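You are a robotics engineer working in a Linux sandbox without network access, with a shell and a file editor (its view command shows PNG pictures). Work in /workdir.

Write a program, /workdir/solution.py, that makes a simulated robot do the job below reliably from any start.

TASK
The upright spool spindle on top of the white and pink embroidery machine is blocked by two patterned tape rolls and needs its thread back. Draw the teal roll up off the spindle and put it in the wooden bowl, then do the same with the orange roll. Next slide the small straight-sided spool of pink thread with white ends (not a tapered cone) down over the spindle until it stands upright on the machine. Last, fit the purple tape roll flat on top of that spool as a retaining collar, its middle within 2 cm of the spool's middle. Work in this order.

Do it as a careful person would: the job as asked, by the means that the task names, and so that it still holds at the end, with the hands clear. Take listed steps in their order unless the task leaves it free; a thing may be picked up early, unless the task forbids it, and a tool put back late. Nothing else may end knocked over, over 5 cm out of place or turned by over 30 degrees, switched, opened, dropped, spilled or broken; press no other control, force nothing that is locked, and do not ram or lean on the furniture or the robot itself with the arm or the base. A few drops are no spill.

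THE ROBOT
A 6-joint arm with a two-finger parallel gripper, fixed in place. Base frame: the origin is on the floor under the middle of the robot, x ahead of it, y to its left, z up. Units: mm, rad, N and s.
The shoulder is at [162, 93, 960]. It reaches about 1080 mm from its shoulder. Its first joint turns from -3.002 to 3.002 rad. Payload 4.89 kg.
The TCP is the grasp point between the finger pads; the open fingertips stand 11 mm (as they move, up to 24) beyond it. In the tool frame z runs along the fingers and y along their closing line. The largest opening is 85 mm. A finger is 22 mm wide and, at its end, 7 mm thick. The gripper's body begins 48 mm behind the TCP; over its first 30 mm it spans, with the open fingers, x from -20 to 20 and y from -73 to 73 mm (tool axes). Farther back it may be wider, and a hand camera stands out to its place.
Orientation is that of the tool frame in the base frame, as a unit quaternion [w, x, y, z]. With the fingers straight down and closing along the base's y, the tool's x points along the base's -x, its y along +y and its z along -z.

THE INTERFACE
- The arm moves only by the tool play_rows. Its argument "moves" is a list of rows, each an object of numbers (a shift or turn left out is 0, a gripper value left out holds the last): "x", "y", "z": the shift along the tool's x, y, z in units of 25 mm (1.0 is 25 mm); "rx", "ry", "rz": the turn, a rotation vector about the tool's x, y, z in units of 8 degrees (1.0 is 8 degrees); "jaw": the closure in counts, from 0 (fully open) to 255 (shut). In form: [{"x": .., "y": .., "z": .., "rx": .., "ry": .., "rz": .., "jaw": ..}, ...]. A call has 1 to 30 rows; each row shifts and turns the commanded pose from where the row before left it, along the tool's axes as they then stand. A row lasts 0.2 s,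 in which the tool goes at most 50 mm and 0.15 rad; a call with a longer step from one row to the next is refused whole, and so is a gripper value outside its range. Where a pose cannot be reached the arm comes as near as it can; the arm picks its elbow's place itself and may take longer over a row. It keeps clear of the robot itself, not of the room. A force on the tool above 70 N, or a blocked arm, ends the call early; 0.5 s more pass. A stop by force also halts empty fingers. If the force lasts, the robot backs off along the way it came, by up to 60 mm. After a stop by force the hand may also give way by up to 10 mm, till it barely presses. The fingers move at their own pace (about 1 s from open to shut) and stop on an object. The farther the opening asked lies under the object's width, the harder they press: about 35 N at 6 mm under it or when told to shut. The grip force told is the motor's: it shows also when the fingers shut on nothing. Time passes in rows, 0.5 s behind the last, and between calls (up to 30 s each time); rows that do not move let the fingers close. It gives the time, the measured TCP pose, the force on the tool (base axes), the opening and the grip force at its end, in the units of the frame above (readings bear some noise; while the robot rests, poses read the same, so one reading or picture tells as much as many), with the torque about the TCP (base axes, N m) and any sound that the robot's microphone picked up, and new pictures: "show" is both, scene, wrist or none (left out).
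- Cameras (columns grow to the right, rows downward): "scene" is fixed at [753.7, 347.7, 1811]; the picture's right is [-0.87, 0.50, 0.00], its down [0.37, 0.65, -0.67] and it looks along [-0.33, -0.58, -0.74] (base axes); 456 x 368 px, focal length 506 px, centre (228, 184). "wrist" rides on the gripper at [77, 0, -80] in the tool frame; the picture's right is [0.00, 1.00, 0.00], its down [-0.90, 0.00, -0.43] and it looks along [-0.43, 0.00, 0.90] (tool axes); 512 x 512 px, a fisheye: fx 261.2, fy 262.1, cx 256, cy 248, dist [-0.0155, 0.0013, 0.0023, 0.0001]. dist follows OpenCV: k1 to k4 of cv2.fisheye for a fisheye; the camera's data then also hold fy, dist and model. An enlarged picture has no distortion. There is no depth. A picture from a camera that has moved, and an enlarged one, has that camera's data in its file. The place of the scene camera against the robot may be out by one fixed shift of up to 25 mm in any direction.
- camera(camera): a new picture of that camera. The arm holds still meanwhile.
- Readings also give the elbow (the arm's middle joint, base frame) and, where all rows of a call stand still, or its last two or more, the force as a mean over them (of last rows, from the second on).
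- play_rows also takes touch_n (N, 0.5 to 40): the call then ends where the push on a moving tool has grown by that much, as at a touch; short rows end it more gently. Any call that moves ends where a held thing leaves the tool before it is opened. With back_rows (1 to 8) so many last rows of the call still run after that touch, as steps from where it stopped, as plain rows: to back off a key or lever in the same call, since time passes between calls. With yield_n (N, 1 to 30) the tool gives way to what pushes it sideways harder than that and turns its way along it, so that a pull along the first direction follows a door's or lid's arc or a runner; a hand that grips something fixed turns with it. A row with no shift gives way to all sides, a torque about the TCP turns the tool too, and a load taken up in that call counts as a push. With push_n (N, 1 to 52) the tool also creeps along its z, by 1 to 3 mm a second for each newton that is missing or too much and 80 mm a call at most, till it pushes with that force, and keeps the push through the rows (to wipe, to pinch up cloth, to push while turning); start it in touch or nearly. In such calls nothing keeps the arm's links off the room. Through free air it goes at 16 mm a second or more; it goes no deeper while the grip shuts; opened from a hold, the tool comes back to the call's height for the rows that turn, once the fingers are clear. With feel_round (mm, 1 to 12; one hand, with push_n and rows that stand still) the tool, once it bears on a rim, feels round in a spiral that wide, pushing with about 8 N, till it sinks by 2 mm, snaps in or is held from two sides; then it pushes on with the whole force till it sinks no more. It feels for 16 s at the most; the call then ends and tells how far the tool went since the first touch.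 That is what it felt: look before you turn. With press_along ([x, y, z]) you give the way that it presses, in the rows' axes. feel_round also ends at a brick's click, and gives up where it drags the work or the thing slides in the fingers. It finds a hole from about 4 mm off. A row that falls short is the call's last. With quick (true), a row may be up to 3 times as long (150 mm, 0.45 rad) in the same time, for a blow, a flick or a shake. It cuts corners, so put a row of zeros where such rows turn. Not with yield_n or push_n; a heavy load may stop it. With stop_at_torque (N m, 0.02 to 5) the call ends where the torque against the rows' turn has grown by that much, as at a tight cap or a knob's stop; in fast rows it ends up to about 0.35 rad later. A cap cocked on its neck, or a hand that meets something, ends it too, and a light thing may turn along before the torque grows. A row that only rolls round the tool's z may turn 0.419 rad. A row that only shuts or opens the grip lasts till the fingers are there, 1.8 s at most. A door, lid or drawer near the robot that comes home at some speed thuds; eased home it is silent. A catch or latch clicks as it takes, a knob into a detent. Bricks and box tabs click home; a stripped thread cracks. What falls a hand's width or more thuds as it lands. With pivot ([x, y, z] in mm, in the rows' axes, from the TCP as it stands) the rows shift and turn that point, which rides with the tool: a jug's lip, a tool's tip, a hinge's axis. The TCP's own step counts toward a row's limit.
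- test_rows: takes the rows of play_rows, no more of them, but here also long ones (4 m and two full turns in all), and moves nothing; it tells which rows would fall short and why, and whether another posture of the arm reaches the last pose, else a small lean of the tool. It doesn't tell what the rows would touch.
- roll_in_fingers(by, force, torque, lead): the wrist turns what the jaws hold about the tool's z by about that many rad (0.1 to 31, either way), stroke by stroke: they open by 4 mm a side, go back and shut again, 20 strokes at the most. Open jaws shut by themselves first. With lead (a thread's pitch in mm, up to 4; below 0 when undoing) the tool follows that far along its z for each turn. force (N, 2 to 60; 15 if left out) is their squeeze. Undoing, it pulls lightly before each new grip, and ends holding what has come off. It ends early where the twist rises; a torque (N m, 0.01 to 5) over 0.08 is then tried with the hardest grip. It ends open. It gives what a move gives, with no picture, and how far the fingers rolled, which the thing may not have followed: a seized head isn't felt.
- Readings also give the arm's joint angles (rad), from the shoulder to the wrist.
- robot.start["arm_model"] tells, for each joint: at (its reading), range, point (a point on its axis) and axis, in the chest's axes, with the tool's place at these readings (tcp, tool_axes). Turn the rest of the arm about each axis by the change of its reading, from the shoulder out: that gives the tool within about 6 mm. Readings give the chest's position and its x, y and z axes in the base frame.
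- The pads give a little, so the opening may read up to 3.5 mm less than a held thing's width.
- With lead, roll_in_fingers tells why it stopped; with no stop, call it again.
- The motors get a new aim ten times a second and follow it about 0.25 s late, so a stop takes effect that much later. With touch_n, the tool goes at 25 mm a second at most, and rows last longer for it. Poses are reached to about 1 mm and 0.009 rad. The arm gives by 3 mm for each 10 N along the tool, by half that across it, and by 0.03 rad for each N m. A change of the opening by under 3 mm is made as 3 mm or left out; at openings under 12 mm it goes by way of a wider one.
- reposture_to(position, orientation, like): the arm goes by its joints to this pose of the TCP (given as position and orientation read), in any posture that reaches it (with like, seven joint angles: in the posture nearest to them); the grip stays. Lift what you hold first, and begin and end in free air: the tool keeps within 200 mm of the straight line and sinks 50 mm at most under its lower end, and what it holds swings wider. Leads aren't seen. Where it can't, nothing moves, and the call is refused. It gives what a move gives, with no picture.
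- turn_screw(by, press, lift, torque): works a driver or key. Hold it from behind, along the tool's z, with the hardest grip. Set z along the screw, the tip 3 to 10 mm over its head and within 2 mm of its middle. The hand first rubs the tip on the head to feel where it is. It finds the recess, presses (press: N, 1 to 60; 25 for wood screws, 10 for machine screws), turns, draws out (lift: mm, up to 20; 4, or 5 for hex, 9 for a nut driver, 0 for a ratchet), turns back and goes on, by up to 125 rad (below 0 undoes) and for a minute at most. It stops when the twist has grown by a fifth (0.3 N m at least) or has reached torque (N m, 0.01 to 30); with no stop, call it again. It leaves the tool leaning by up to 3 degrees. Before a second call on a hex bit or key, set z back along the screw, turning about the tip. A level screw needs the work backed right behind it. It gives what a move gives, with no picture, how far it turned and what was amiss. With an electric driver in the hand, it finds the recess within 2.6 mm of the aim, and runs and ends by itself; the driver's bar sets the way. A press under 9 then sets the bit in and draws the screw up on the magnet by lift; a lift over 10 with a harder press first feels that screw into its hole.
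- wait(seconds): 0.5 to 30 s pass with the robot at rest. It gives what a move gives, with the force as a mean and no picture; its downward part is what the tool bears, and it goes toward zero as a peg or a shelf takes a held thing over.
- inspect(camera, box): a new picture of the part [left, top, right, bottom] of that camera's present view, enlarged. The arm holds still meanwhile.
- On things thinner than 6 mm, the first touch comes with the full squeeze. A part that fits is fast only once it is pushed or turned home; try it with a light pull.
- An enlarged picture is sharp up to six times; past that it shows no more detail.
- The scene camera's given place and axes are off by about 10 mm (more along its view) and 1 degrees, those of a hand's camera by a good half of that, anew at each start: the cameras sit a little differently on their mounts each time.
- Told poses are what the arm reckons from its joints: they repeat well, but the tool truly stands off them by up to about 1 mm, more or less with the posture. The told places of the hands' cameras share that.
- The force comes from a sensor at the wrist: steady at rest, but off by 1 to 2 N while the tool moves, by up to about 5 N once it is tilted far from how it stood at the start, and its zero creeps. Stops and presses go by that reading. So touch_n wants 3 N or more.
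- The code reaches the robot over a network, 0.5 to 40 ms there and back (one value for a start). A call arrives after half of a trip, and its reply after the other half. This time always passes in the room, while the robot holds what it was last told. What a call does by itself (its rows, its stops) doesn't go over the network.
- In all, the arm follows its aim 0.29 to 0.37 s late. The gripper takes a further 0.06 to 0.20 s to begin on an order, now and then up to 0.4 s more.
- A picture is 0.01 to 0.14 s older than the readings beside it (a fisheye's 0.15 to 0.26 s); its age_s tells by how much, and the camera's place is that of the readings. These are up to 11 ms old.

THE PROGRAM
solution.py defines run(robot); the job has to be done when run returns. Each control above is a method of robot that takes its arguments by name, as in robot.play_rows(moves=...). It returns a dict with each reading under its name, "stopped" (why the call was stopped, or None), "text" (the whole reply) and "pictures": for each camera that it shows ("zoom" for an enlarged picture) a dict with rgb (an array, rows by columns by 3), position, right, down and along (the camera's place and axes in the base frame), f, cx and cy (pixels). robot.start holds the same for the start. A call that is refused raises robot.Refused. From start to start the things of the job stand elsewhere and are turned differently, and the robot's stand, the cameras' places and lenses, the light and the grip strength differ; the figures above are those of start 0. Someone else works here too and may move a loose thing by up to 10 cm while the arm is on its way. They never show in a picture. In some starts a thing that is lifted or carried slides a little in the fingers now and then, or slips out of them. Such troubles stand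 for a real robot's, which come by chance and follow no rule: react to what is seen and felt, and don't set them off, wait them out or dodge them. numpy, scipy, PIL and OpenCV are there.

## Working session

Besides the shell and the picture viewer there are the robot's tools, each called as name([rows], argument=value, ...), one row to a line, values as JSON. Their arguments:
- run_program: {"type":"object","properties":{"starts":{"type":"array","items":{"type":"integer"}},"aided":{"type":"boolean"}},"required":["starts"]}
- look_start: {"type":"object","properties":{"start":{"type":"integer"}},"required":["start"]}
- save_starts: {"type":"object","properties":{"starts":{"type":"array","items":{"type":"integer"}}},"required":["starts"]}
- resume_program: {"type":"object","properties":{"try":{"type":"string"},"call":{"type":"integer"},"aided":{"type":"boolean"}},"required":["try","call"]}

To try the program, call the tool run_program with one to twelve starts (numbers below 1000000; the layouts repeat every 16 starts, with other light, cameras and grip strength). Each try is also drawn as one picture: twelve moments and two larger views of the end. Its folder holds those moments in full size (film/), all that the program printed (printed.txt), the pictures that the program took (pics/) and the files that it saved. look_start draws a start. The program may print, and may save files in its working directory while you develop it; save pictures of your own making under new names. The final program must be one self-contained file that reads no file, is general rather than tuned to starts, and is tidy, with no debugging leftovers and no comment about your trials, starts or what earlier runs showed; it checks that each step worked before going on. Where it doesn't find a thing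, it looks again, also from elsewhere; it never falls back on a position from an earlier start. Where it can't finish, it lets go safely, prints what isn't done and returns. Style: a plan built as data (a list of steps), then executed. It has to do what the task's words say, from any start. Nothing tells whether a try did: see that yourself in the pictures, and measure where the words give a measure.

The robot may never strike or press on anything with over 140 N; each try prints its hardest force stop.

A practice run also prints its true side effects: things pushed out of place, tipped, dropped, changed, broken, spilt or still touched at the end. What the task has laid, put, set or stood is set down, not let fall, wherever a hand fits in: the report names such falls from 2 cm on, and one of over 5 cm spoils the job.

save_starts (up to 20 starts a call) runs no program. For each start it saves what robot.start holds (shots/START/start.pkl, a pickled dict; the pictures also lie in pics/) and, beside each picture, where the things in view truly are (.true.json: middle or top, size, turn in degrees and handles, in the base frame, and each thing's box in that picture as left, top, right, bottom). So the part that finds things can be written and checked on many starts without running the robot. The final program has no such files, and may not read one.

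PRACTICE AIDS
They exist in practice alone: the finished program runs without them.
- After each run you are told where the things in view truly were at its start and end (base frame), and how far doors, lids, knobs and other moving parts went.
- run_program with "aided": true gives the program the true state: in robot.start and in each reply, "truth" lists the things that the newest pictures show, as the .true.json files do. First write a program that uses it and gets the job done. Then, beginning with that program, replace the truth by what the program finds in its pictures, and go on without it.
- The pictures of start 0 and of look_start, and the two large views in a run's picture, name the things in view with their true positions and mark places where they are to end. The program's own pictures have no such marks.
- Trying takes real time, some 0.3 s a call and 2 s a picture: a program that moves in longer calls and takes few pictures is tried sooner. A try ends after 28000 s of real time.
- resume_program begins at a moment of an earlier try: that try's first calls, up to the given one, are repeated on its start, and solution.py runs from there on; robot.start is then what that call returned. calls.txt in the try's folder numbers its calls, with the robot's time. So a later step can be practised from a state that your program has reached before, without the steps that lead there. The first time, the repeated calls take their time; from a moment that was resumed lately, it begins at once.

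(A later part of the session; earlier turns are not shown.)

run_program(starts=[0], aided=true)

```text
start 0: the program ran to its end; ended at 22 s after 17 calls; force stops 0; side effects: winder swift is still touched; picture: runs/002_start0/film.png
truly, at the start (base frame, mm): washi tape middle [630.0, -10.0, 1177.0], turned 90.0 degrees; bead bowl middle [619.0, -410.0, 906.0], turned -71.0 degrees; washi tape middle [630.0, -10.0, 1162.0], turned 90.0 degrees; embroidery thread spool middle [398.0, -276.0, 903.0], turned 3.0 degrees; embroidery machine spool pin top [630.0, -8.0, 1155.0], turned -90.0 degrees; washi tape middle [436.0, -351.0, 887.0], turned 118.0 degrees; embroidery machine handwheel middle [620.0, -140.0, 1090.0], turned to 0.0 degrees (shut 0.0, open 360.0); embroidery machine sew button middle [556.0, -78.0, 990.0], slid to -0.0 (shut 0.0, open 4.0)
truly, at the end (base frame, mm): washi tape middle [630.0, -10.0, 1177.0], turned 90.0 degrees; bead bowl middle [619.0, -410.0, 906.0], turned -71.0 degrees; washi tape middle [630.0, -10.0, 1162.0], turned 90.0 degrees; embroidery thread spool middle [398.0, -276.0, 903.0], turned 3.0 degrees; embroidery machine spool pin top [630.0, -8.0, 1155.0], turned -90.0 degrees; washi tape middle [436.0, -351.0, 887.0], turned 118.0 degrees; yarn winder swift middle [750.0, -528.0, 1096.0], turned to -0.9 degrees (shut 0.0, open 360.0); yarn skein middle [750.0, -528.0, 1105.0], turned -91.0 degrees; yarn winder spindle middle [480.0, -548.0, 950.0], turned to -4.2 degrees (shut 0.0, open 360.0); embroidery machine handwheel middle [620.0, -140.0, 1090.0], turned to 0.0 degrees (shut 0.0, open 360.0); embroidery machine cord middle [871.0, -149.0, 904.0]; embroidery machine plug middle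 [988.0, -198.0, 1040.0], turned -90.0 degrees; embroidery machine power switch middle [365.0, -93.0, 903.0], turned to -25.0 degrees (shut -25.0, open 25.0)
truly, parts that move: embroidery machine handwheel turns from 0 (shut) to 360 (open) degrees: 0 at the start, 0 to 0 on the way, 0 at the end; embroidery machine sew button slides from 0 (shut) to 4 (open) mm: -0 at the start, -0 to -0 on the way, -0 at the end; embroidery machine foot lever turns from 0 (shut) to 50 (open) degrees: 0 at the start, 0 to 0 on the way, 0 at the end; embroidery machine hoop carriage slides from -2 (shut) to 170 (open) mm: 0 at the start, 0 to 0 on the way, 0 at the end; embroidery machine power switch turns from -25 (shut) to 25 (open) degrees: -25 at the start, -25 to -25 on the way, -25 at the end; yarn winder spindle turns from 0 (shut) to 360 (open) degrees: 0 at the start, -4.2 to 0 on the way, -4.2 at the end; yarn bench first top drawer slides from 0 (shut) to 400 (open) mm: 0 at the start, 0 to 0 on the way, 0 at the end; embroidery machine needle bar slides from -1 (shut) to 21 (open) mm: -0 at the start, -0 to -0 on the way, -0 at the end
.0] None [0.   0.   0.14] [0.1, -0.7, -0.2] 8.3
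3.45 times; it has an f, cx and cy of its own
['stopped', 'text', '3.45 times; it has an f, cx and cy of its own', 'truth', 'pictures'] {'position': array([ 616.4,  -83.6, 1334.3]), 'right': array([-0.9843,  0.1762, -0.0025]), 'down': array([0.158 , 0.8888, 0.4302]), 'along': array([ 0.078 ,  0.423 , -0.9027]), 'f': 902.2, 'cx': 255.8, 'cy': 229.1, 'age_s': 0.261, 'rgb': (512, 512, 3)}
move [ 630.   -8. 1255.] -> [630.6, -8.2, 1255.1] None [0.15 0.18 0.18] [-0.3, 0.0, 0.1] 13.4
3.45 times; it has an f, cx and cy of its own
['stopped', 'text', '3.45 times; it has an f, cx and cy of its own', 'truth', 'pictures'] {'position': array([ 617.4,   67.7, 1334.5]), 'right': array([9.853e-01, 1.706e-01, 8.000e-04]), 'down': array([ 0.1539, -0.8904,  0.4283]), 'along': array([ 0.0737, -0.422 , -0.9036]), 'f': 900.6, 'cx': 263.5, 'cy': 225.1, 'age_s': 0.245, 'rgb': (512, 512, 3)}
move [ 398. -276. 1255.] -> [398.8, -276.6, 1255.6] None [ 0.11 -0.23 -0.11] [0.4, 0.1, 0.2] 16.4
move [ 398. -276.  983.] -> [396.7, -276.3, 982.8] None [ 0.11 -0.11 -0.11] [0.2, 0.2, 0.4] 18.7
4.10 times; it has an f, cx and cy of its own
['stopped', 'text', '4.10 times; it has an f, cx and cy of its own', 'truth', 'pictures'] {'position': array([ 319.3, -275.6, 1061.8]), 'right': array([-0.003 ,  1.    , -0.0031]), 'down': array([0.9011, 0.0041, 0.4337]), 'along': array([ 0.4337, -0.0015, -0.9011]), 'f': 1071.2, 'cx': 260.4, 'cy': 242.5, 'age_s': 0.253, 'rgb': (512, 512, 3)}
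move [ 436. -351.  983.] -> [436.1, -351.9, 982.3] None [-0.11  0.34 -0.23] [-0.2, -0.2, 0.2] 20.1
4.09 times; it has an f, cx and cy of its own
['stopped', 'text', '4.09 times; it has an f, cx and cy of its own', 'truth', 'pictures'] {'position': array([ 359.2, -351.7, 1061.7]), 'right': array([-3.1e-03,  1.0e+00,  9.0e-04]), 'down': array([0.9044, 0.0024, 0.4268]), 'along': array([ 0.4268,  0.0021, -0.9044]), 'f': 1067.8, 'cx': 255.8, 'cy': 286.6, 'age_s': 0.232, 'rgb': (512, 512, 3)}
move [ 619. -410. 1056.] -> [612.4, -407.0, 1055.4] None [ 0.11 -0.57  1.95] [-27.1, 14.0, -3.0] 22.0
2.21 times; it has an f, cx and cy of its own
['stopped', 'text', '2.21 times; it has an f, cx and cy of its own', 'truth', 'pictures'] {'position': array([ 534.3, -403.3, 1133.6]), 'right': array([ 0.0335,  0.9994, -0.0028]), 'down': array([ 0.8961, -0.0288,  0.4428]), 'along': array([ 0.4425, -0.0173, -0.8966]), 'f': 576.8, 'cx': 267.3, 'cy': 330.9, 'age_s': 0.259, 'rgb': (512, 512, 3)}
```

```bash
cd /workdir; ls runs/002_start0 runs/002_start0/*/; head -60 runs/002_start0/printed.txt; cat runs/002_start0/calls.txt | cut -c1-200
```

```text
runs/002_start0:
calls.txt
film
film.png
pics
printed.txt
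solution.py

runs/002_start0/film/:
00_0s.png
01_2s.png
02_2s.png
03_8s.png
04_8s.png
05_13s.png
06_13s.png
07_19s.png
08_19s.png
09_22s.png
10_22s.png
11_22s.png

runs/002_start0/pics/:
000_scene.json
000_scene.png
000_wrist.json
000_wrist.png
001_scene.json
001_scene.png
001_wrist.json
001_wrist.png
002_zoom.json
002_zoom.png
003_zoom.json
003_zoom.png
004_wrist.json
004_wrist.png
005_zoom.json
005_zoom.png
007_scene.json
007_scene.png
007_wrist.json
007_wrist.png
008_zoom.json
008_zoom.png
009_scene.json
009_scene.png
009_wrist.json
009_wrist.png
010_zoom.json
010_zoom.png
012_scene.json
012_scene.png
012_wrist.json
012_wrist.png
013_zoom.json
013_zoom.png
014_wrist.json
014_wrist.png
015_zoom.json
015_zoom.png
016_scene.json
016_scene.png
016_wrist.json
016_wrist.png
017_zoom.json
017_zoom.png
move [ 600.   -8. 1255.] -> [599.2, -7.9, 1254.7] None [0.11 0.23 0.  ] [-0.1, -0.4, 0.1] 2.5
time: 2.5
position: [599.2, -7.9, 1254.7]
orientation: [-0.002, 0.0, 1.0, -0.001]
wrist_force: [-0.1, -0.4, 0.1]
wrist_torque: [0.06, -0.01, 0.0]
opening: 85.3
grasp_force: 0.0
joint angles: [-0.265, 0.113, 0.0, 1.159, 1.271, 1.573, -0.265]
elbow: [108.0, -6.1, 1381.9]
joints allow a turn about the tool's z of: [3.316, -2.793]
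chest position: [0.0, -0.1, 960.1]
chest axes: [[1.0, 0.0, 0.0], [0.0, 1.0, 0.0], [0.0, 0.0, 1.0]]
3.30 times; it has an f, cx and cy of its own
['stopped', 'text', '3.30 times; it has an f, cx and cy of its own', 'truth', 'pictures'] {'position': array([ 522.4,   -7.2, 1334. ]), 'right': array([-0.0013,  1.    , -0.001 ]), 'down': array([0.903 , 0.0016, 0.4297]), 'along': array([ 4.297e-01, -3.000e-04, -9.030e-01]), 'f': 863.0, 'cx': 263.5, 'cy': 81.4, 'age_s': 0.259, 'rgb': (512, 512, 3)}
5.26 times; it has an f, cx and cy of its own
['stopped', 'text', '5.26 times; it has an f, cx and cy of its own', 'truth', 'pictures'] {'position': array([ 753.7,  347.7, 1811. ]), 'right': array([-0.8679,  0.4967,  0.    ]), 'down': array([ 0.3695,  0.6456, -0.6684]), 'along': array([-0.332 , -0.5801, -0.7438]), 'f': 2657.7, 'cx': 490.9, 'cy': -347.0, 'age_s': 0.107, 'rgb': (368, 456, 3)}
move [ 540.   -8. 1195.] -> [539.9, -7.8, 1194.6] None [ 0.   -0.34  0.  ] [-0.2, -0.7, 0.4] 3.9
2.50 times; it has an f, cx and cy of its own
['stopped', 'text', '2.50 times; it has an f, cx and cy of its own', 'truth', 'pictures'] {'position': array([ 462.4,   -7.5, 1273.7]), 'right': array([-1.2e-03,  1.0e+00,  1.0e-04]), 'down': array([0.8997, 0.001 , 0.4367]), 'along': array([ 4.367e-01,  5.000e-04, -8.997e-01]), 'f': 652.7, 'cx': 263.2, 'cy': -274.5, 'age_s': 0.234, 'rgb': (512, 512, 3)}
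move [ 630.   -8. 1255.] -> [630.2, -8.1, 1255.3] None [-0.11  0.11 -0.11] [-0.3, -0.1, 0.2] 5.4
move [ 630.   -8. 1255.] -> [630.3, -8.1, 1255.0] None [0.   0.   0.14] [0.1, -0.7, -0.2] 8.3
3.45 times; it has an f, cx and cy of its own
['stopped', 'text', '3.45 times; it has an f, cx and cy of its own', 'truth', 'pictures'] {'position': array([ 616.4,  -83.6, 1334.3]), 'right': array([-0.9843,  0.1762, -0.0025]), 'down': array([0.158 , 0.8888, 0.4302]), 'along': array([ 0.078 ,  0.423 , -0.9027]), 'f': 902.2, 'cx': 255.8, 'cy': 229.1, 'age_s': 0.261, 'rgb': (512, 512, 3)}
move [ 630.   -8. 1255.] -> [630.6, -8.2, 1255.1] None [0.15 0.18 0.18] [-0.3, 0.0, 0.1] 13.4
3.45 times; it has an f, cx and cy of its own
['stopped', 'text', '3.45 times; it has an f, cx and cy of its own', 'truth', 'pictures'] {'position': array([ 617.4,   67.7, 1334.5]), 'right': array([9.853e-01, 1.706e-01, 8.000e-04]), 'down': array([ 0.1539, -0.8904,  0.4283]), 'along': array([ 0.0737, -0.422 , -0.9036]), 'f': 900.6, 'cx': 263.5, 'cy': 225.1, 'age_s': 0.245, 'rgb': (512, 512, 3)}
move [ 398. -276. 1255.] -> [398.8, -276.6, 1255.6] None [ 0.11 -0.23 -0.11] [0.4, 0.1, 0.2] 16.4
move [ 398. -276.  983.] -> [396.7, -276.3, 982.8] None [ 0.11 -0.11 -0.11] [0.2, 0.2, 0.4] 18.7
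4.10 times; it has an f, cx and cy of its own
['stopped', 'text', '4.10 times; it has an f, cx and cy of its own', 'truth', 'pictures'] {'position': array([ 319.3, -275.6, 1061.8]), 'right': array([-0.003 ,  1.    , -0.0031]), 'down': array([0.9011, 0.0041, 0.4337]), 'along': array([ 0.4337, -0.0015, -0.9011]), 'f': 1071.2, 'cx': 260.4, 'cy': 242.5, 'age_s': 0.253, 'rgb': (512, 512, 3)}
move [ 436. -351.  983.] -> [436.1, -351.9, 982.3] None [-0.11  0.34 -0.23] [-0.2, -0.2, 0.2] 20.1
4.09 times; it has an f, cx and cy of its own
['stopped', 'text', '4.09 times; it has an f, cx and cy of its own', 'truth', 'pictures'] {'position': array([ 359.2, -351.7, 1061.7]), 'right': array([-3.1e-03,  1.0e+00,  9.0e-04]), 'down': array([0.9044, 0.0024, 0.4268]), 'along': array([ 0.4268,  0.0021, -0.9044]), 'f': 1067.8, 'cx': 255.8, 'cy': 286.6, 'age_s': 0.232, 'rgb': (512, 512, 3)}
move [ 619. -410. 1056.] -> [612.4, -407.0, 1055.4] None [ 0.11 -0.57  1.95] [-27.1, 14.0, -3.0] 22.0
2.21 times; it has an f, cx and cy of its own
['stopped', 'text', '2.21 times; it has an f, cx and cy of its own', 'truth', 'pictures'] {'position': array([ 534.3, -403.3, 1133.6]), 'right': array([ 0.0335,  0.9994, -0.0028]), 'down': array([ 0.8961, -0.0288,  0.4428]), 'along': array([ 0.4425, -0.0173, -0.8966]), 'f': 576.8, 'cx': 267.3, 'cy': 330.9, 'age_s': 0.259, 'rgb': (512, 512, 3)}
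1 2.5 s play_rows
2 2.5 s inspect
3 2.6 s inspect
4 3.9 s play_rows
5 3.9 s inspect
6 5.4 s play_rows
7 8.3 s play_rows
8 8.3 s inspect
9 13.4 s play_rows
10 13.4 s inspect
11 16.4 s play_rows
12 18.7 s play_rows
13 18.8 s inspect
14 20.1 s play_rows
15 20.1 s inspect
16 22.0 s play_rows
17 22.0 s inspect
```

View /workdir/runs/002_start0/film.png

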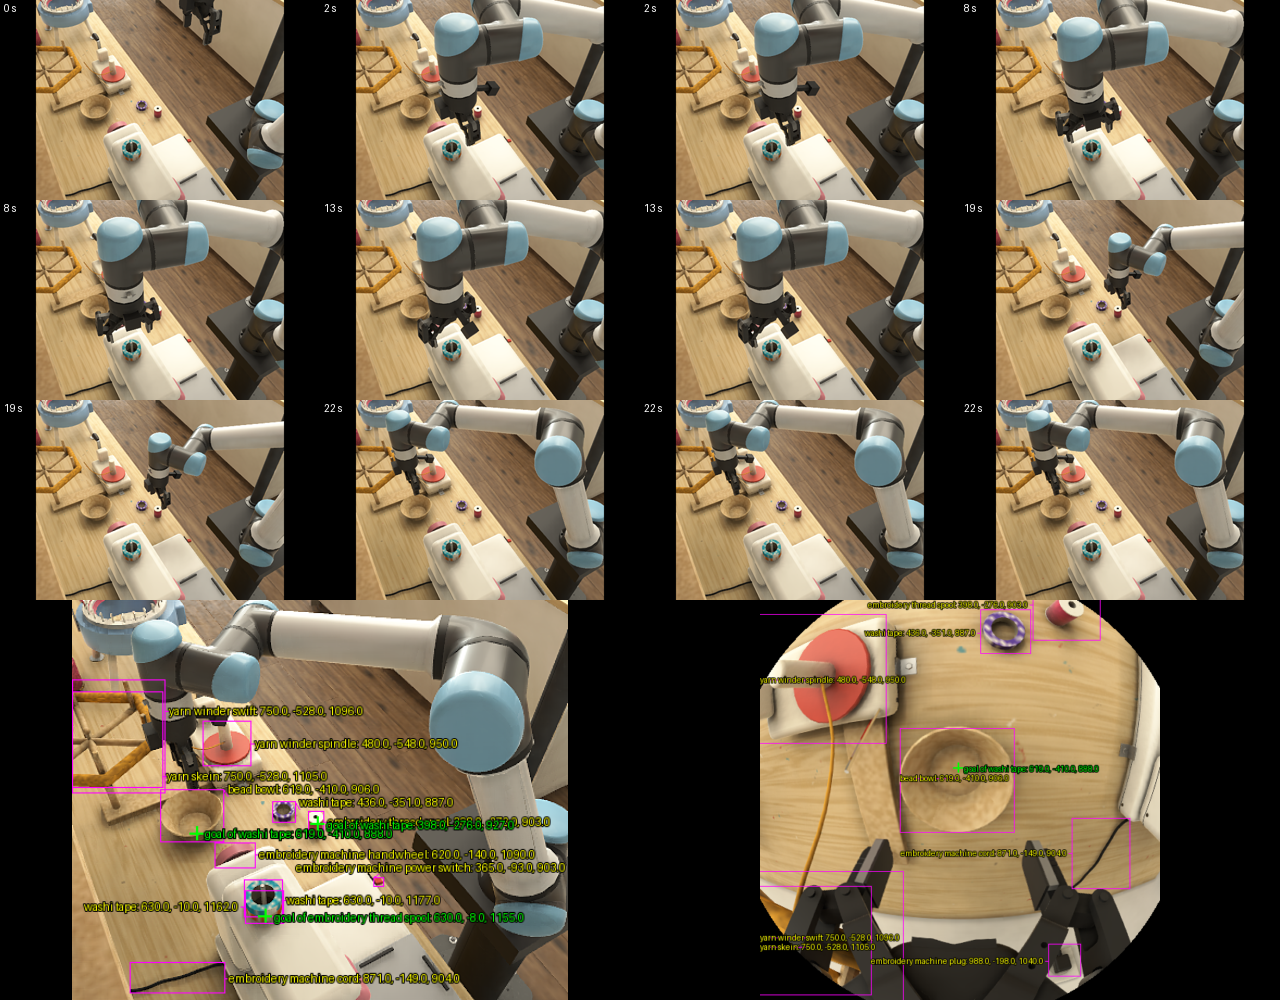

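```bash
cd /workdir; cat > mont.py <<'E'
import sys, cv2, numpy as np
def mont(files,out,cols=3,size=512):
    ims=[]
    for f in files:
        im=cv2.imread(f) if isinstance(f,str) else f
        s=size/max(im.shape[:2]); im=cv2.resize(im,None,fx=s,fy=s,interpolation=cv2.INTER_AREA if s<1 else cv2.INTER_CUBIC)
        c=np.zeros((size,size,3),np.uint8); c[:im.shape[0],:im.shape[1]]=im[:size,:size]
        if isinstance(f,str): cv2.putText(c,'/'.join(f.split('/')[-3::2]),(3,14),0,0.45,(0,255,0),1)
        ims.append(c)
    while len(ims)%cols: ims.append(np.zeros_like(ims[0]))
    cv2.imwrite(out,np.vstack([np.hstack(ims[i:i+cols]) for i in range(0,len(ims),cols)]))
if __name__=='__main__':
    mont(sys.argv[4:],sys.argv[1],int(sys.argv[2]),int(sys.argv[3]))
E
python3 mont.py /tmp/m.png 3 512 runs/002_start0/pics/*zoom.png runs/002_start0/pics/012_wrist.png
```

```text
(no output)
```

View /tmp/m.png

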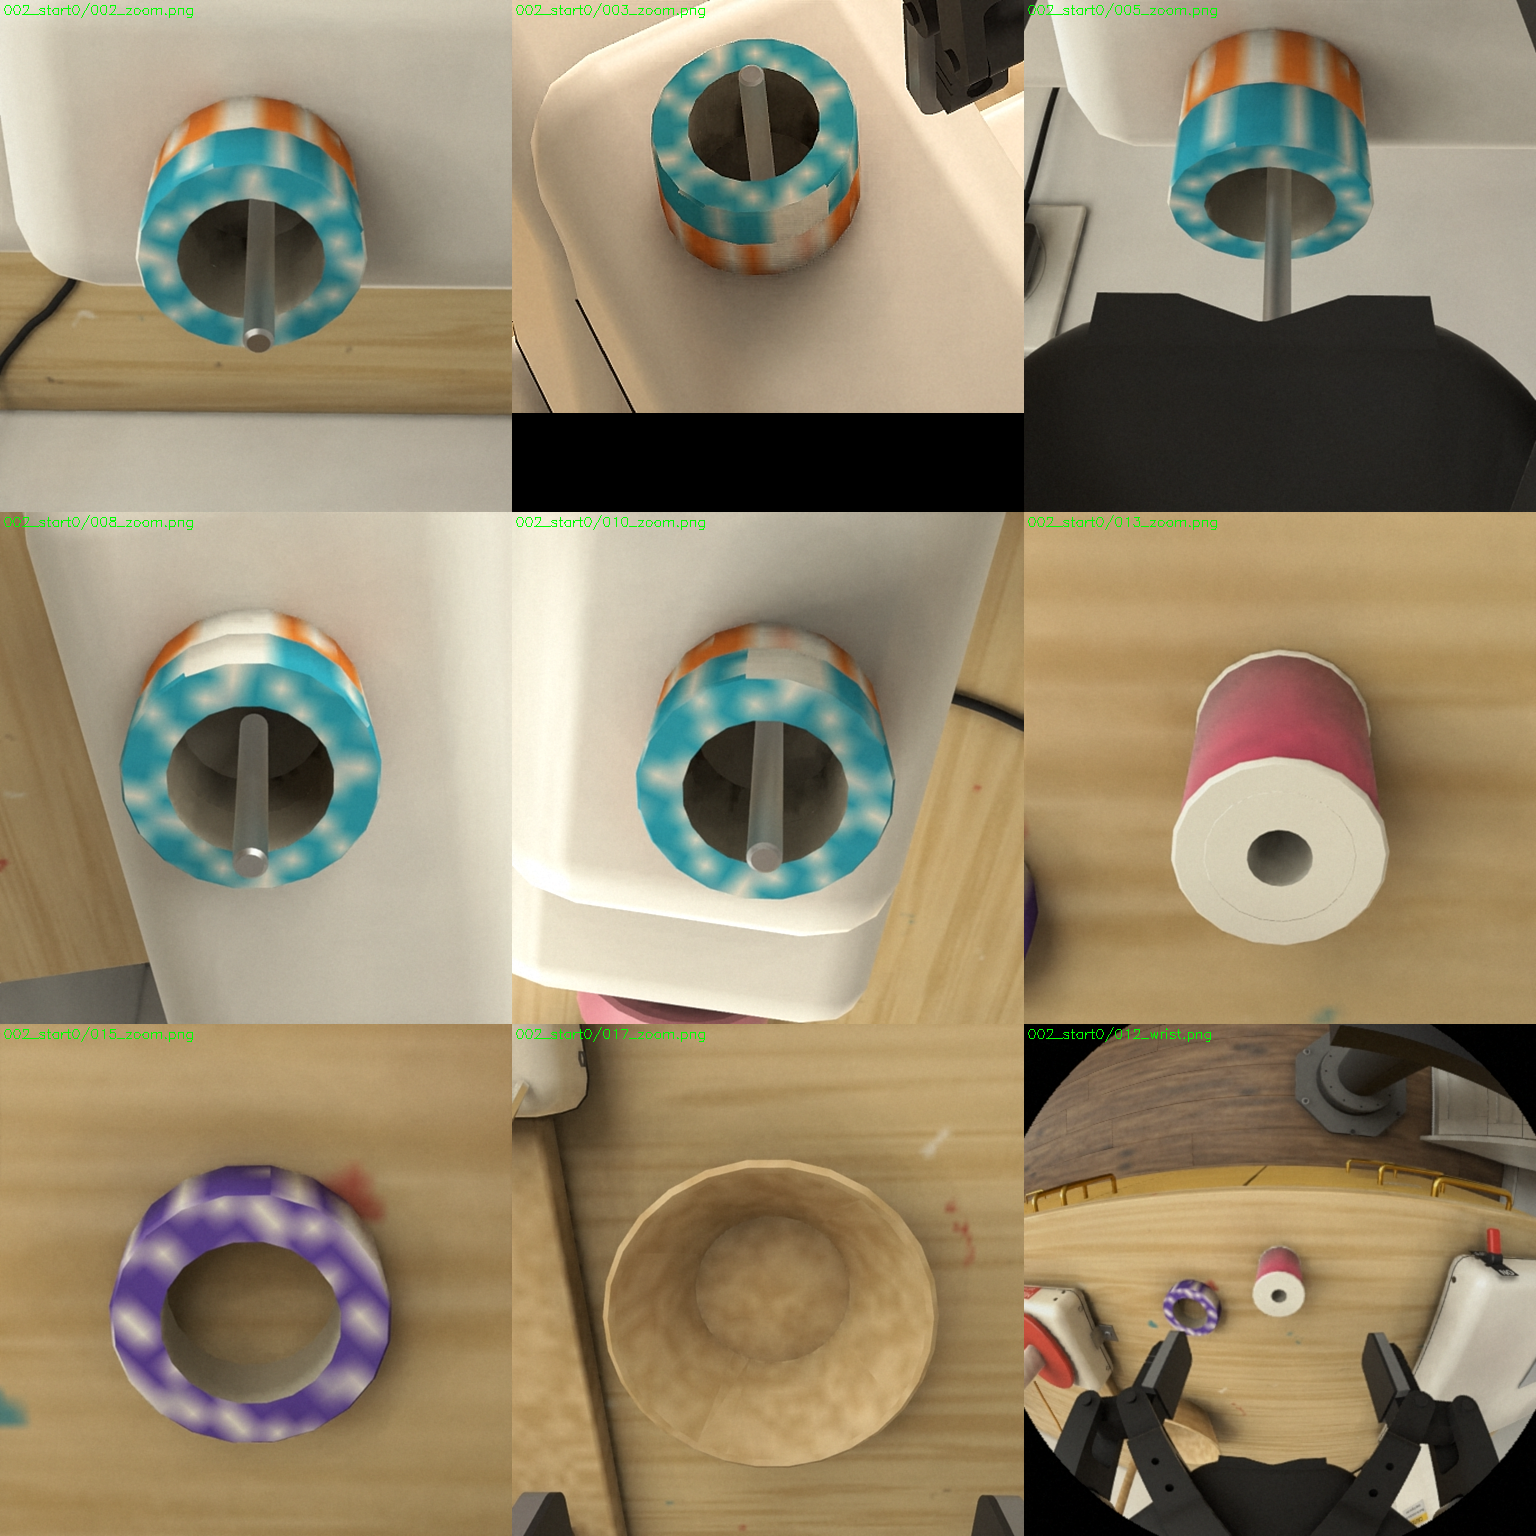

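```bash
cd /workdir; cat > lib0.py <<'E'
import json, cv2, numpy as np, pickle
def load(p):
    d=json.load(open(p+'.json')); d={k:(np.array(v) if isinstance(v,list) else v) for k,v in d.items()}
    d['rgb']=cv2.imread(p+'.png')[...,::-1].copy(); return d
def project(pic,P):
    d=np.asarray(P,float)-pic['position']
    x,y,z=d@pic['right'],d@pic['down'],d@pic['along']
    if pic.get('model')=='fisheye':
        r=np.hypot(x,y)+1e-9; t=np.arctan2(r,z); k=pic['dist']
        td=t*(1+k[0]*t**2+k[1]*t**4+k[2]*t**6+k[3]*t**8)
        return np.stack([pic['cx']+pic['f']*td*x/r,pic['cy']+pic['fy']*td*y/r],-1)
    return np.stack([pic['cx']+pic['f']*x/z,pic['cy']+pic['f']*y/z],-1)
def ray(pic,uv):
    x=(uv[0]-pic['cx'])/pic['f']; y=(uv[1]-pic['cy'])/pic.get('fy',pic['f'])
    if pic.get('model')=='fisheye':
        td=np.hypot(x,y); t=td; k=pic['dist']
        for _ in range(8): t=td/(1+k[0]*t**2+k[1]*t**4+k[2]*t**6+k[3]*t**8)
        x,y,z=x/td*np.sin(t),y/td*np.sin(t),np.cos(t)
    else: z=1
    d=x*pic['right']+y*pic['down']+z*pic['along']; return d/np.linalg.norm(d)
def tri(obs):
    A=np.zeros((3,3)); b=np.zeros(3)
    for pic,uv,off in obs:
        d=ray(pic,uv); M=np.eye(3)-np.outer(d,d); A+=M; b+=M@(pic['position']-off)
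    P=np.linalg.solve(A,b); return P,[round(float(np.linalg.norm(np.cross(ray(p,uv),P+off-p['position']))),1) for p,uv,off in obs]
def ortho(pic,c,half,res):
    g=np.arange(-half,half+1e-6,res); X,Y=np.meshgrid(g,g)
    uv=project(pic,np.stack([c[0]+X,c[1]+Y,np.full_like(X,c[2])],-1)).astype(np.float32)
    return cv2.remap(pic['rgb'],uv[...,0],uv[...,1],cv2.INTER_LINEAR)
E
cat > t.py <<'E'
from lib0 import *
from mont import mont
D='runs/002_start0/pics/'
P={n:load(D+f'{n:03d}_zoom') for n in (2,5,8,10,13,15,17)}
z=np.zeros(3)
print(tri([(P[2],(258,343),z),(P[8],(251,865-512),z),(P[10],(765-512,860-512),z)]))
ims=[]
for n,c,h in [(2,(630,-10,1185),32),(8,(630,-10,1185),32),(10,(630,-10,1185),32),(13,(398,-276,926),32),(15,(436,-351,895),32),(17,(619,-410,932),80)]:
    o=ortho(P[n],c,h,h/256)[...,::-1].copy()
    for k in range(-h//10*10,h,10):
        u=int(256+k*256/h); cv2.line(o,(u,0),(u,512),(0,0,255),1); cv2.line(o,(0,u),(512,u),(0,0,255),1)
    ims.append(o)
mont(ims,'/tmp/m.png')
E
python3 t.py
```

```text
(array([ 629.82138297,   -8.12539188, 1216.69242634]), [0.5, 1.2, 0.8])
```

View /tmp/m.png

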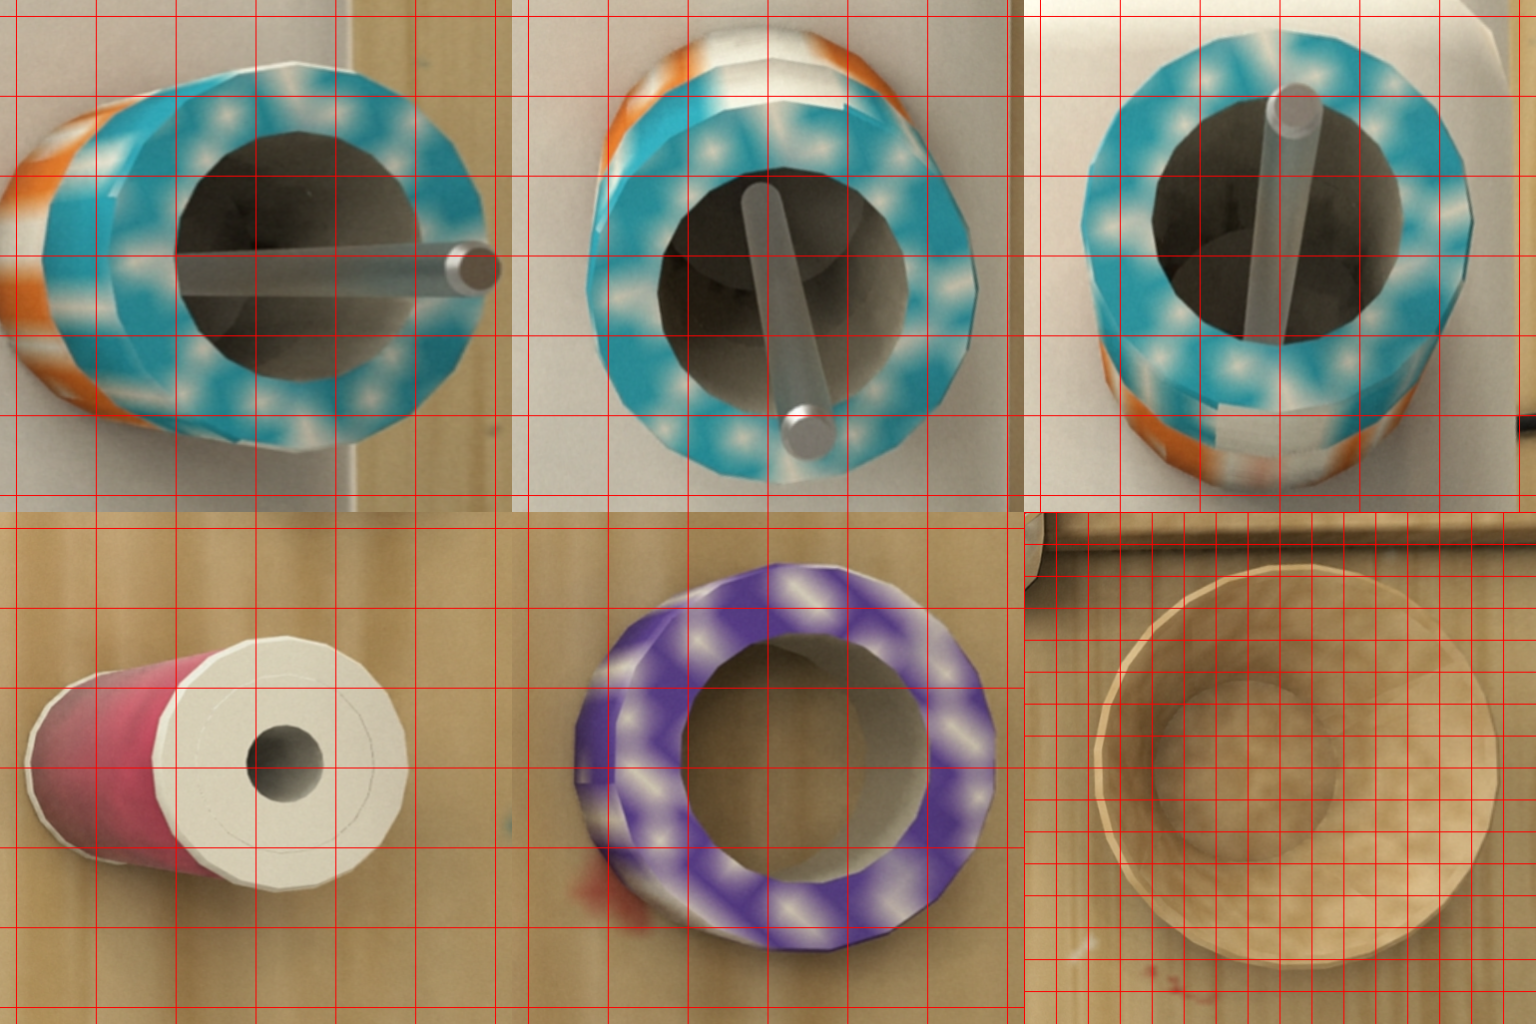

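```bash
cd /workdir; cat > base0.py <<'E'
import numpy as np, cv2, pickle
from scipy.spatial.transform import Rotation as Rot
def quatR(q): return Rot.from_quat([q[1],q[2],q[3],q[0]]).as_matrix()
DOWN=np.diag([-1.,1,-1])
def yawR(a,lean=0): return Rot.from_euler('z',a,degrees=True).as_matrix()@DOWN@Rot.from_euler('y',lean,degrees=True).as_matrix()
def project(pic,P):
    d=np.asarray(P,float)-pic['position']
    x,y,z=d@pic['right'],d@pic['down'],d@pic['along']
    if pic.get('model')=='fisheye':
        r=np.hypot(x,y); t=np.arctan2(r,z); k=pic['dist']
        td=t*(1+k[0]*t**2+k[1]*t**4+k[2]*t**6+k[3]*t**8)
        return np.array([pic['cx']+pic['f']*td*x/r,pic['cy']+pic['fy']*td*y/r])
    return np.array([pic['cx']+pic['f']*x/z,pic['cy']+pic['f']*y/z])
class A:
    def __init__(s,r): s.r=r; s.last=r.start
    @property
    def p(s): return np.array(s.last['position'])
    @property
    def R(s): return quatR(s.last['orientation'])
    def move(s,p,R=None,step=35,**kw):
        p0=s.p; R0=s.R; p=np.array(p,float)
        if R is None: R=s.Rc
        s.Rc=R
        rv=Rot.from_matrix(R0.T@R).as_rotvec()
        n=int(max(1,np.ceil(np.linalg.norm(p-p0)/step),np.ceil(np.linalg.norm(rv)/0.13)))
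        rows=[];Rc=R0
        for i in range(n):
            d=Rc.T@(p-p0)/n/25; w=np.degrees(rv/n)/8
            rows.append(dict(x=d[0],y=d[1],z=d[2],rx=w[0],ry=w[1],rz=w[2]))
            Rc=Rc@Rot.from_rotvec(rv/n).as_matrix()
        s.last=s.r.play_rows(moves=[{k:float(v) for k,v in r.items()} for r in rows],**kw)
        print('move',np.round(p,1),'->',s.last['position'],s.last['stopped'],np.round(np.degrees(Rot.from_matrix(R.T@quatR(s.last['orientation'])).as_rotvec()),2),s.last['wrist_force'],s.last['opening'],s.last['time'],s.extra())
        return s.last
    def extra(s):
        known='time position orientation wrist_force wrist_torque opening grasp_force joint elbow joints chest'.split()
        return [l for l in s.last['text'].split('\n') if l.replace(':',' ').split()[0] not in known]
    def jaw(s,c,**kw):
        s.last=s.r.play_rows(moves=[{'jaw':c}],**kw); print('jaw',c,s.last['opening'],s.last['grasp_force'],s.last['position'],s.last['wrist_force'],s.last['time'],s.extra())
        return s.last
    def zoom(s,P,h,cam='wrist'):
        pic=dict(s.r.start['pictures'][cam])
        if cam=='wrist':
            R=s.R; pic.update(position=s.p+R@[77,0,-80],right=R@[0,1,0],down=R@[-.902,0,-.431],along=R@[-.431,0,.902])
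        u,v=project(pic,P)
        o=s.r.inspect(camera=cam,box=[int(u-h),int(v-h),int(u+h),int(v+h)])
        return o
def things(T):
    pin=np.array([t for t in T if 'pin' in t['name']][0]['top'])
    sp=np.array([t for t in T if 'thread spool' in t['name']][0]['centre'])
    pu=np.array([t for t in T if 'washi' in t['name'] and t['centre'][2]<1000][0]['centre'])
    bowl=np.array([t for t in T if 'bowl' in t['name']][0]['centre'])
    return pin,sp,pu,bowl
def pt(o): print('   truth',[(t['name'][-10:],t.get('centre'),t.get('yaw'),t.get('tilt')) for t in o['truth'] if any(k in t['name'] for k in('washi','thread spool','bowl'))])
E
cp base0.py solution.py; cat >> solution.py <<'E'
def run(robot):
    a=A(robot)
    pin,sp,pu,bowl=things(robot.start['truth'])
    a.move(pin+[0,-2,100],yawR(0))
    for c in (40,60,80,100,255): a.jaw(c)
    # touch the machine top
    a.move(pin+[0,60,100]); a.move(pin+[0,60,35]); a.move(pin+[0,60,15],step=2,touch_n=4); a.move(pin+[0,60,100])
    a.jaw(60)
    a.move(pin+[0,80,100]); a.move(pin+[0,80,35]); a.move(pin+[0,80,5],step=2,touch_n=4); a.move(pin+[0,80,100])
    for k,z in enumerate((39.5,24.5)):
        a.move(pin+[0,-2,100]); a.jaw(50)
        a.move(pin+[0,-2,z],step=15); a.jaw(255)
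        a.move(pin+[0,-2,110],step=15); pt(a.zoom(a.p+[0,0,-10],90))
        a.move([bowl[0],bowl[1],1265]); a.move([bowl[0],bowl[1],1000]); pt(a.zoom(bowl,120))
        a.move([bowl[0],bowl[1],945]); a.move([bowl[0],bowl[1],900],step=3,touch_n=4)
        pt(a.zoom(a.p+[0,0,-10],120))
        a.jaw(int(255*(1-(a.last['opening']+8)/85)))
        a.move([bowl[0],bowl[1],1000],step=15); pt(a.zoom(bowl,90))
        a.move([bowl[0],bowl[1],1265])
    a.move(pin+[0,0,100]); a.zoom(pin+[0,0,30],70)
    a.jaw(50)
    a.move([sp[0],sp[1],1265]); a.move(sp+[0,0,80]); o=a.zoom(sp,90); pt(o)
    a.move(sp+[0,0,7],step=15); a.jaw(255); a.move(sp+[0,0,80],step=15); pt(a.zoom(a.p,100))
    a.move([sp[0],sp[1],1290]); a.move(pin+[0,0,130]); pt(a.zoom(a.p+[0,0,-10],110))
    a.move(pin+[0,0,97]); a.move(pin+[0,0,96.9]); a.move(pin+[0,0,25],step=3,touch_n=4); pt(a.zoom(a.p,100))
    a.jaw(50); a.move(pin+[0,0,110],step=15); pt(a.zoom(pin+[0,0,46],60))
    a.move([pu[0],pu[1],1265]); a.move(pu+[0,0,96]); pt(a.zoom(pu,90))
    a.move([pu[0],pu[1],904.5],step=15); a.jaw(255); a.move(pu+[0,0,80],step=15); pt(a.zoom(a.p+[0,0,-10],100))
    a.move([pu[0],pu[1],1290]); a.move(pin+[0,0,130]); pt(a.zoom(a.p+[0,0,-10],110))
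    a.move(pin+[0,0,90]); a.move(pin+[0,0,89.9]); a.move(pin+[0,0,60],step=2,touch_n=3); pt(a.zoom(a.p,100))
    a.jaw(50); a.move(pin+[0,0,140],step=15); pt(a.zoom(pin+[0,0,46],60)); a.zoom(pin+[0,0,40],25,'scene')
E
```

```text
(no output)
```

run_program(starts=[1], aided=true)

```text
start 1: the program ran to its end; ended at 128 s after 85 calls; force stops 0; side effects: none; picture: runs/003_start1/film.png
truly, at the start (base frame, mm): washi tape middle [730.0, -10.0, 1177.0], turned 90.0 degrees; bead bowl middle [726.0, -325.0, 906.0], turned 169.0 degrees; washi tape middle [730.0, -10.0, 1162.0], turned 90.0 degrees; embroidery thread spool middle [463.0, -270.0, 903.0], turned 52.0 degrees; embroidery machine spool pin top [730.0, -8.0, 1155.0], turned -90.0 degrees; washi tape middle [510.0, -396.0, 887.0], turned -149.0 degrees
truly, at the end (base frame, mm): washi tape middle [725.0, -324.0, 892.0], turned 90.0 degrees; bead bowl middle [726.0, -325.0, 906.0], turned 169.0 degrees; washi tape middle [725.0, -325.0, 907.0], turned 90.0 degrees; embroidery thread spool middle [731.0, -8.0, 1178.0], turned 53.0 degrees; embroidery machine spool pin top [730.0, -8.0, 1155.0], turned -90.0 degrees; washi tape middle [730.0, -8.0, 1208.0], turned -149.0 degrees; embroidery machine handwheel middle [720.0, -140.0, 1090.0], turned to 0.0 degrees (shut 0.0, open 360.0); thread spool middle [943.0, -32.0, 1453.0], turned -93.0 degrees; thread spool middle [950.0, 29.0, 1453.0], turned -91.0 degrees; thread spool middle [944.0, -102.0, 1453.0], turned -85.0 degrees; thread spool middle [949.0, 96.0, 1453.0], turned -92.0 degrees; embroidery machine foot lever middle [675.0, 170.0, 1057.0], turned to 0.0 degrees (shut 0.0, open 50.0); thread spool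 middle [950.0, -169.0, 1453.0], turned -90.0 degrees; embroidery machine sew button middle [656.0, -78.0, 990.0], slid to -0.0 (shut 0.0, open 4.0); thread spool middle [948.0, -236.0, 1453.0], turned -89.0 degrees; thread spool middle [944.0, -310.0, 1453.0], turned -87.0 degrees
truly, parts that move: embroidery machine handwheel turns from 0 (shut) to 360 (open) degrees: 0 at the start, 0 to 0 on the way, 0 at the end; embroidery machine foot lever turns from 0 (shut) to 50 (open) degrees: 0 at the start, 0 to 0 on the way, 0 at the end; embroidery machine sew button slides from 0 (shut) to 4 (open) mm: -0 at the start, -0 to -0 on the way, -0 at the end; embroidery machine hoop carriage slides from -2 (shut) to 170 (open) mm: 0 at the start, 0 to 0 on the way, 0 at the end; embroidery machine power switch turns from -25 (shut) to 25 (open) degrees: -25 at the start, -25 to -25 on the way, -25 at the end; yarn winder swift turns from 0 (shut) to 360 (open) degrees: -0 at the start, -0 to -0 on the way, -0 at the end; yarn winder spindle turns from 0 (shut) to 360 (open) degrees: 0 at the start, 0 to 0 on the way, 0 at the end; yarn bench first top drawer slides from 0 (shut) to 400 (open) mm: 0 at the start, 0 to 0 on the way, 0 at the end
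0, -325.0, 906.0], 169.0, 0), ('washi tape', [725.0, -325.0, 907.0], 90.0, 0), ('read spool', [731.0, -8.0, 1178.0], 53.0, 0), ('washi tape', [730.0, -9.0, 1268.0], -149.0, 0), ('read spool', [943.0, -32.0, 1453.0], -93.0, 0), ('read spool', [950.0, 29.0, 1453.0], -91.0, 0), ('read spool', [944.0, -102.0, 1453.0], -85.0, 0), ('read spool', [949.0, 96.0, 1453.0], -92.0, 0), ('read spool', [950.0, -169.0, 1453.0], -90.0, 0), ('read spool', [946.0, 167.0, 1453.0], -85.0, 0), ('read spool', [948.0, -236.0, 1453.0], -89.0, 0)]
move [ 730.   -8. 1245.] -> [730.5, -8.9, 1245.2] None [-0.34 -0.23  0.11] [0.5, 0.9, -0.6] 50.0 121.2 []
move [ 730.    -8.  1244.9] -> [730.1, -8.1, 1245.1] None [0.   0.23 0.11] [0.3, 0.5, -0.7] 50.0 122.0 []
move [ 730.   -8. 1215.] -> [730.1, -8.0, 1226.1] stopped in row 12: the force on the tool changed by as much as was asked; the commanded pose now lies on the row's line, as far along as the tool got [ 0.46 -0.11  0.11] [0.0, 0.4, 1.1] 50.0 125.0 ["stopped in row 12: the force on the tool changed by as much as was asked; the commanded pose now lies on the row's line, as far along as the tool got"]
   truth [('washi tape', [725.0, -324.0, 892.0], 90.0, 0), ('bead bowl', [726.0, -325.0, 906.0], 169.0, 0), ('washi tape', [725.0, -325.0, 907.0], 90.0, 0), ('read spool', [731.0, -8.0, 1178.0], 53.0, 0), ('washi tape', [730.0, -8.0, 1209.0], -149.0, 1), ('read spool', [943.0, -32.0, 1453.0], -93.0, 0), ('read spool', [950.0, 29.0, 1453.0], -91.0, 0), ('read spool', [944.0, -102.0, 1453.0], -85.0, 0), ('read spool', [949.0, 96.0, 1453.0], -92.0, 0), ('read spool', [950.0, -169.0, 1453.0], -90.0, 0), ('read spool', [946.0, 167.0, 1453.0], -85.0, 0)]
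jaw 50 68.9 0.0 [730.1, -8.0, 1226.1] [0.0, 0.0, 0.8] 126.3 ['mean force: [0.14, 0.19, 0.74]']
move [ 730.   -8. 1295.] -> [730.3, -7.8, 1294.5] None [0.11 0.11 0.11] [0.6, 0.1, -0.2] 68.9 128.0 []
   truth [('washi tape', [725.0, -324.0, 892.0], 90.0, 0), ('bead bowl', [726.0, -325.0, 906.0], 169.0, 0), ('washi tape', [725.0, -325.0, 907.0], 90.0, 0), ('read spool', [731.0, -8.0, 1178.0], 53.0, 0), ('washi tape', [730.0, -8.0, 1208.0], -149.0, 0), ('read spool', [943.0, -32.0, 1453.0], -93.0, 0), ('read spool', [950.0, 29.0, 1453.0], -91.0, 0), ('read spool', [944.0, -102.0, 1453.0], -85.0, 0), ('read spool', [949.0, 96.0, 1453.0], -92.0, 0), ('read spool', [950.0, -169.0, 1453.0], -90.0, 0), ('read spool', [946.0, 167.0, 1453.0], -85.0, 0), ('read spool', [948.0, -236.0, 1453.0], -89.0, 0)]
```

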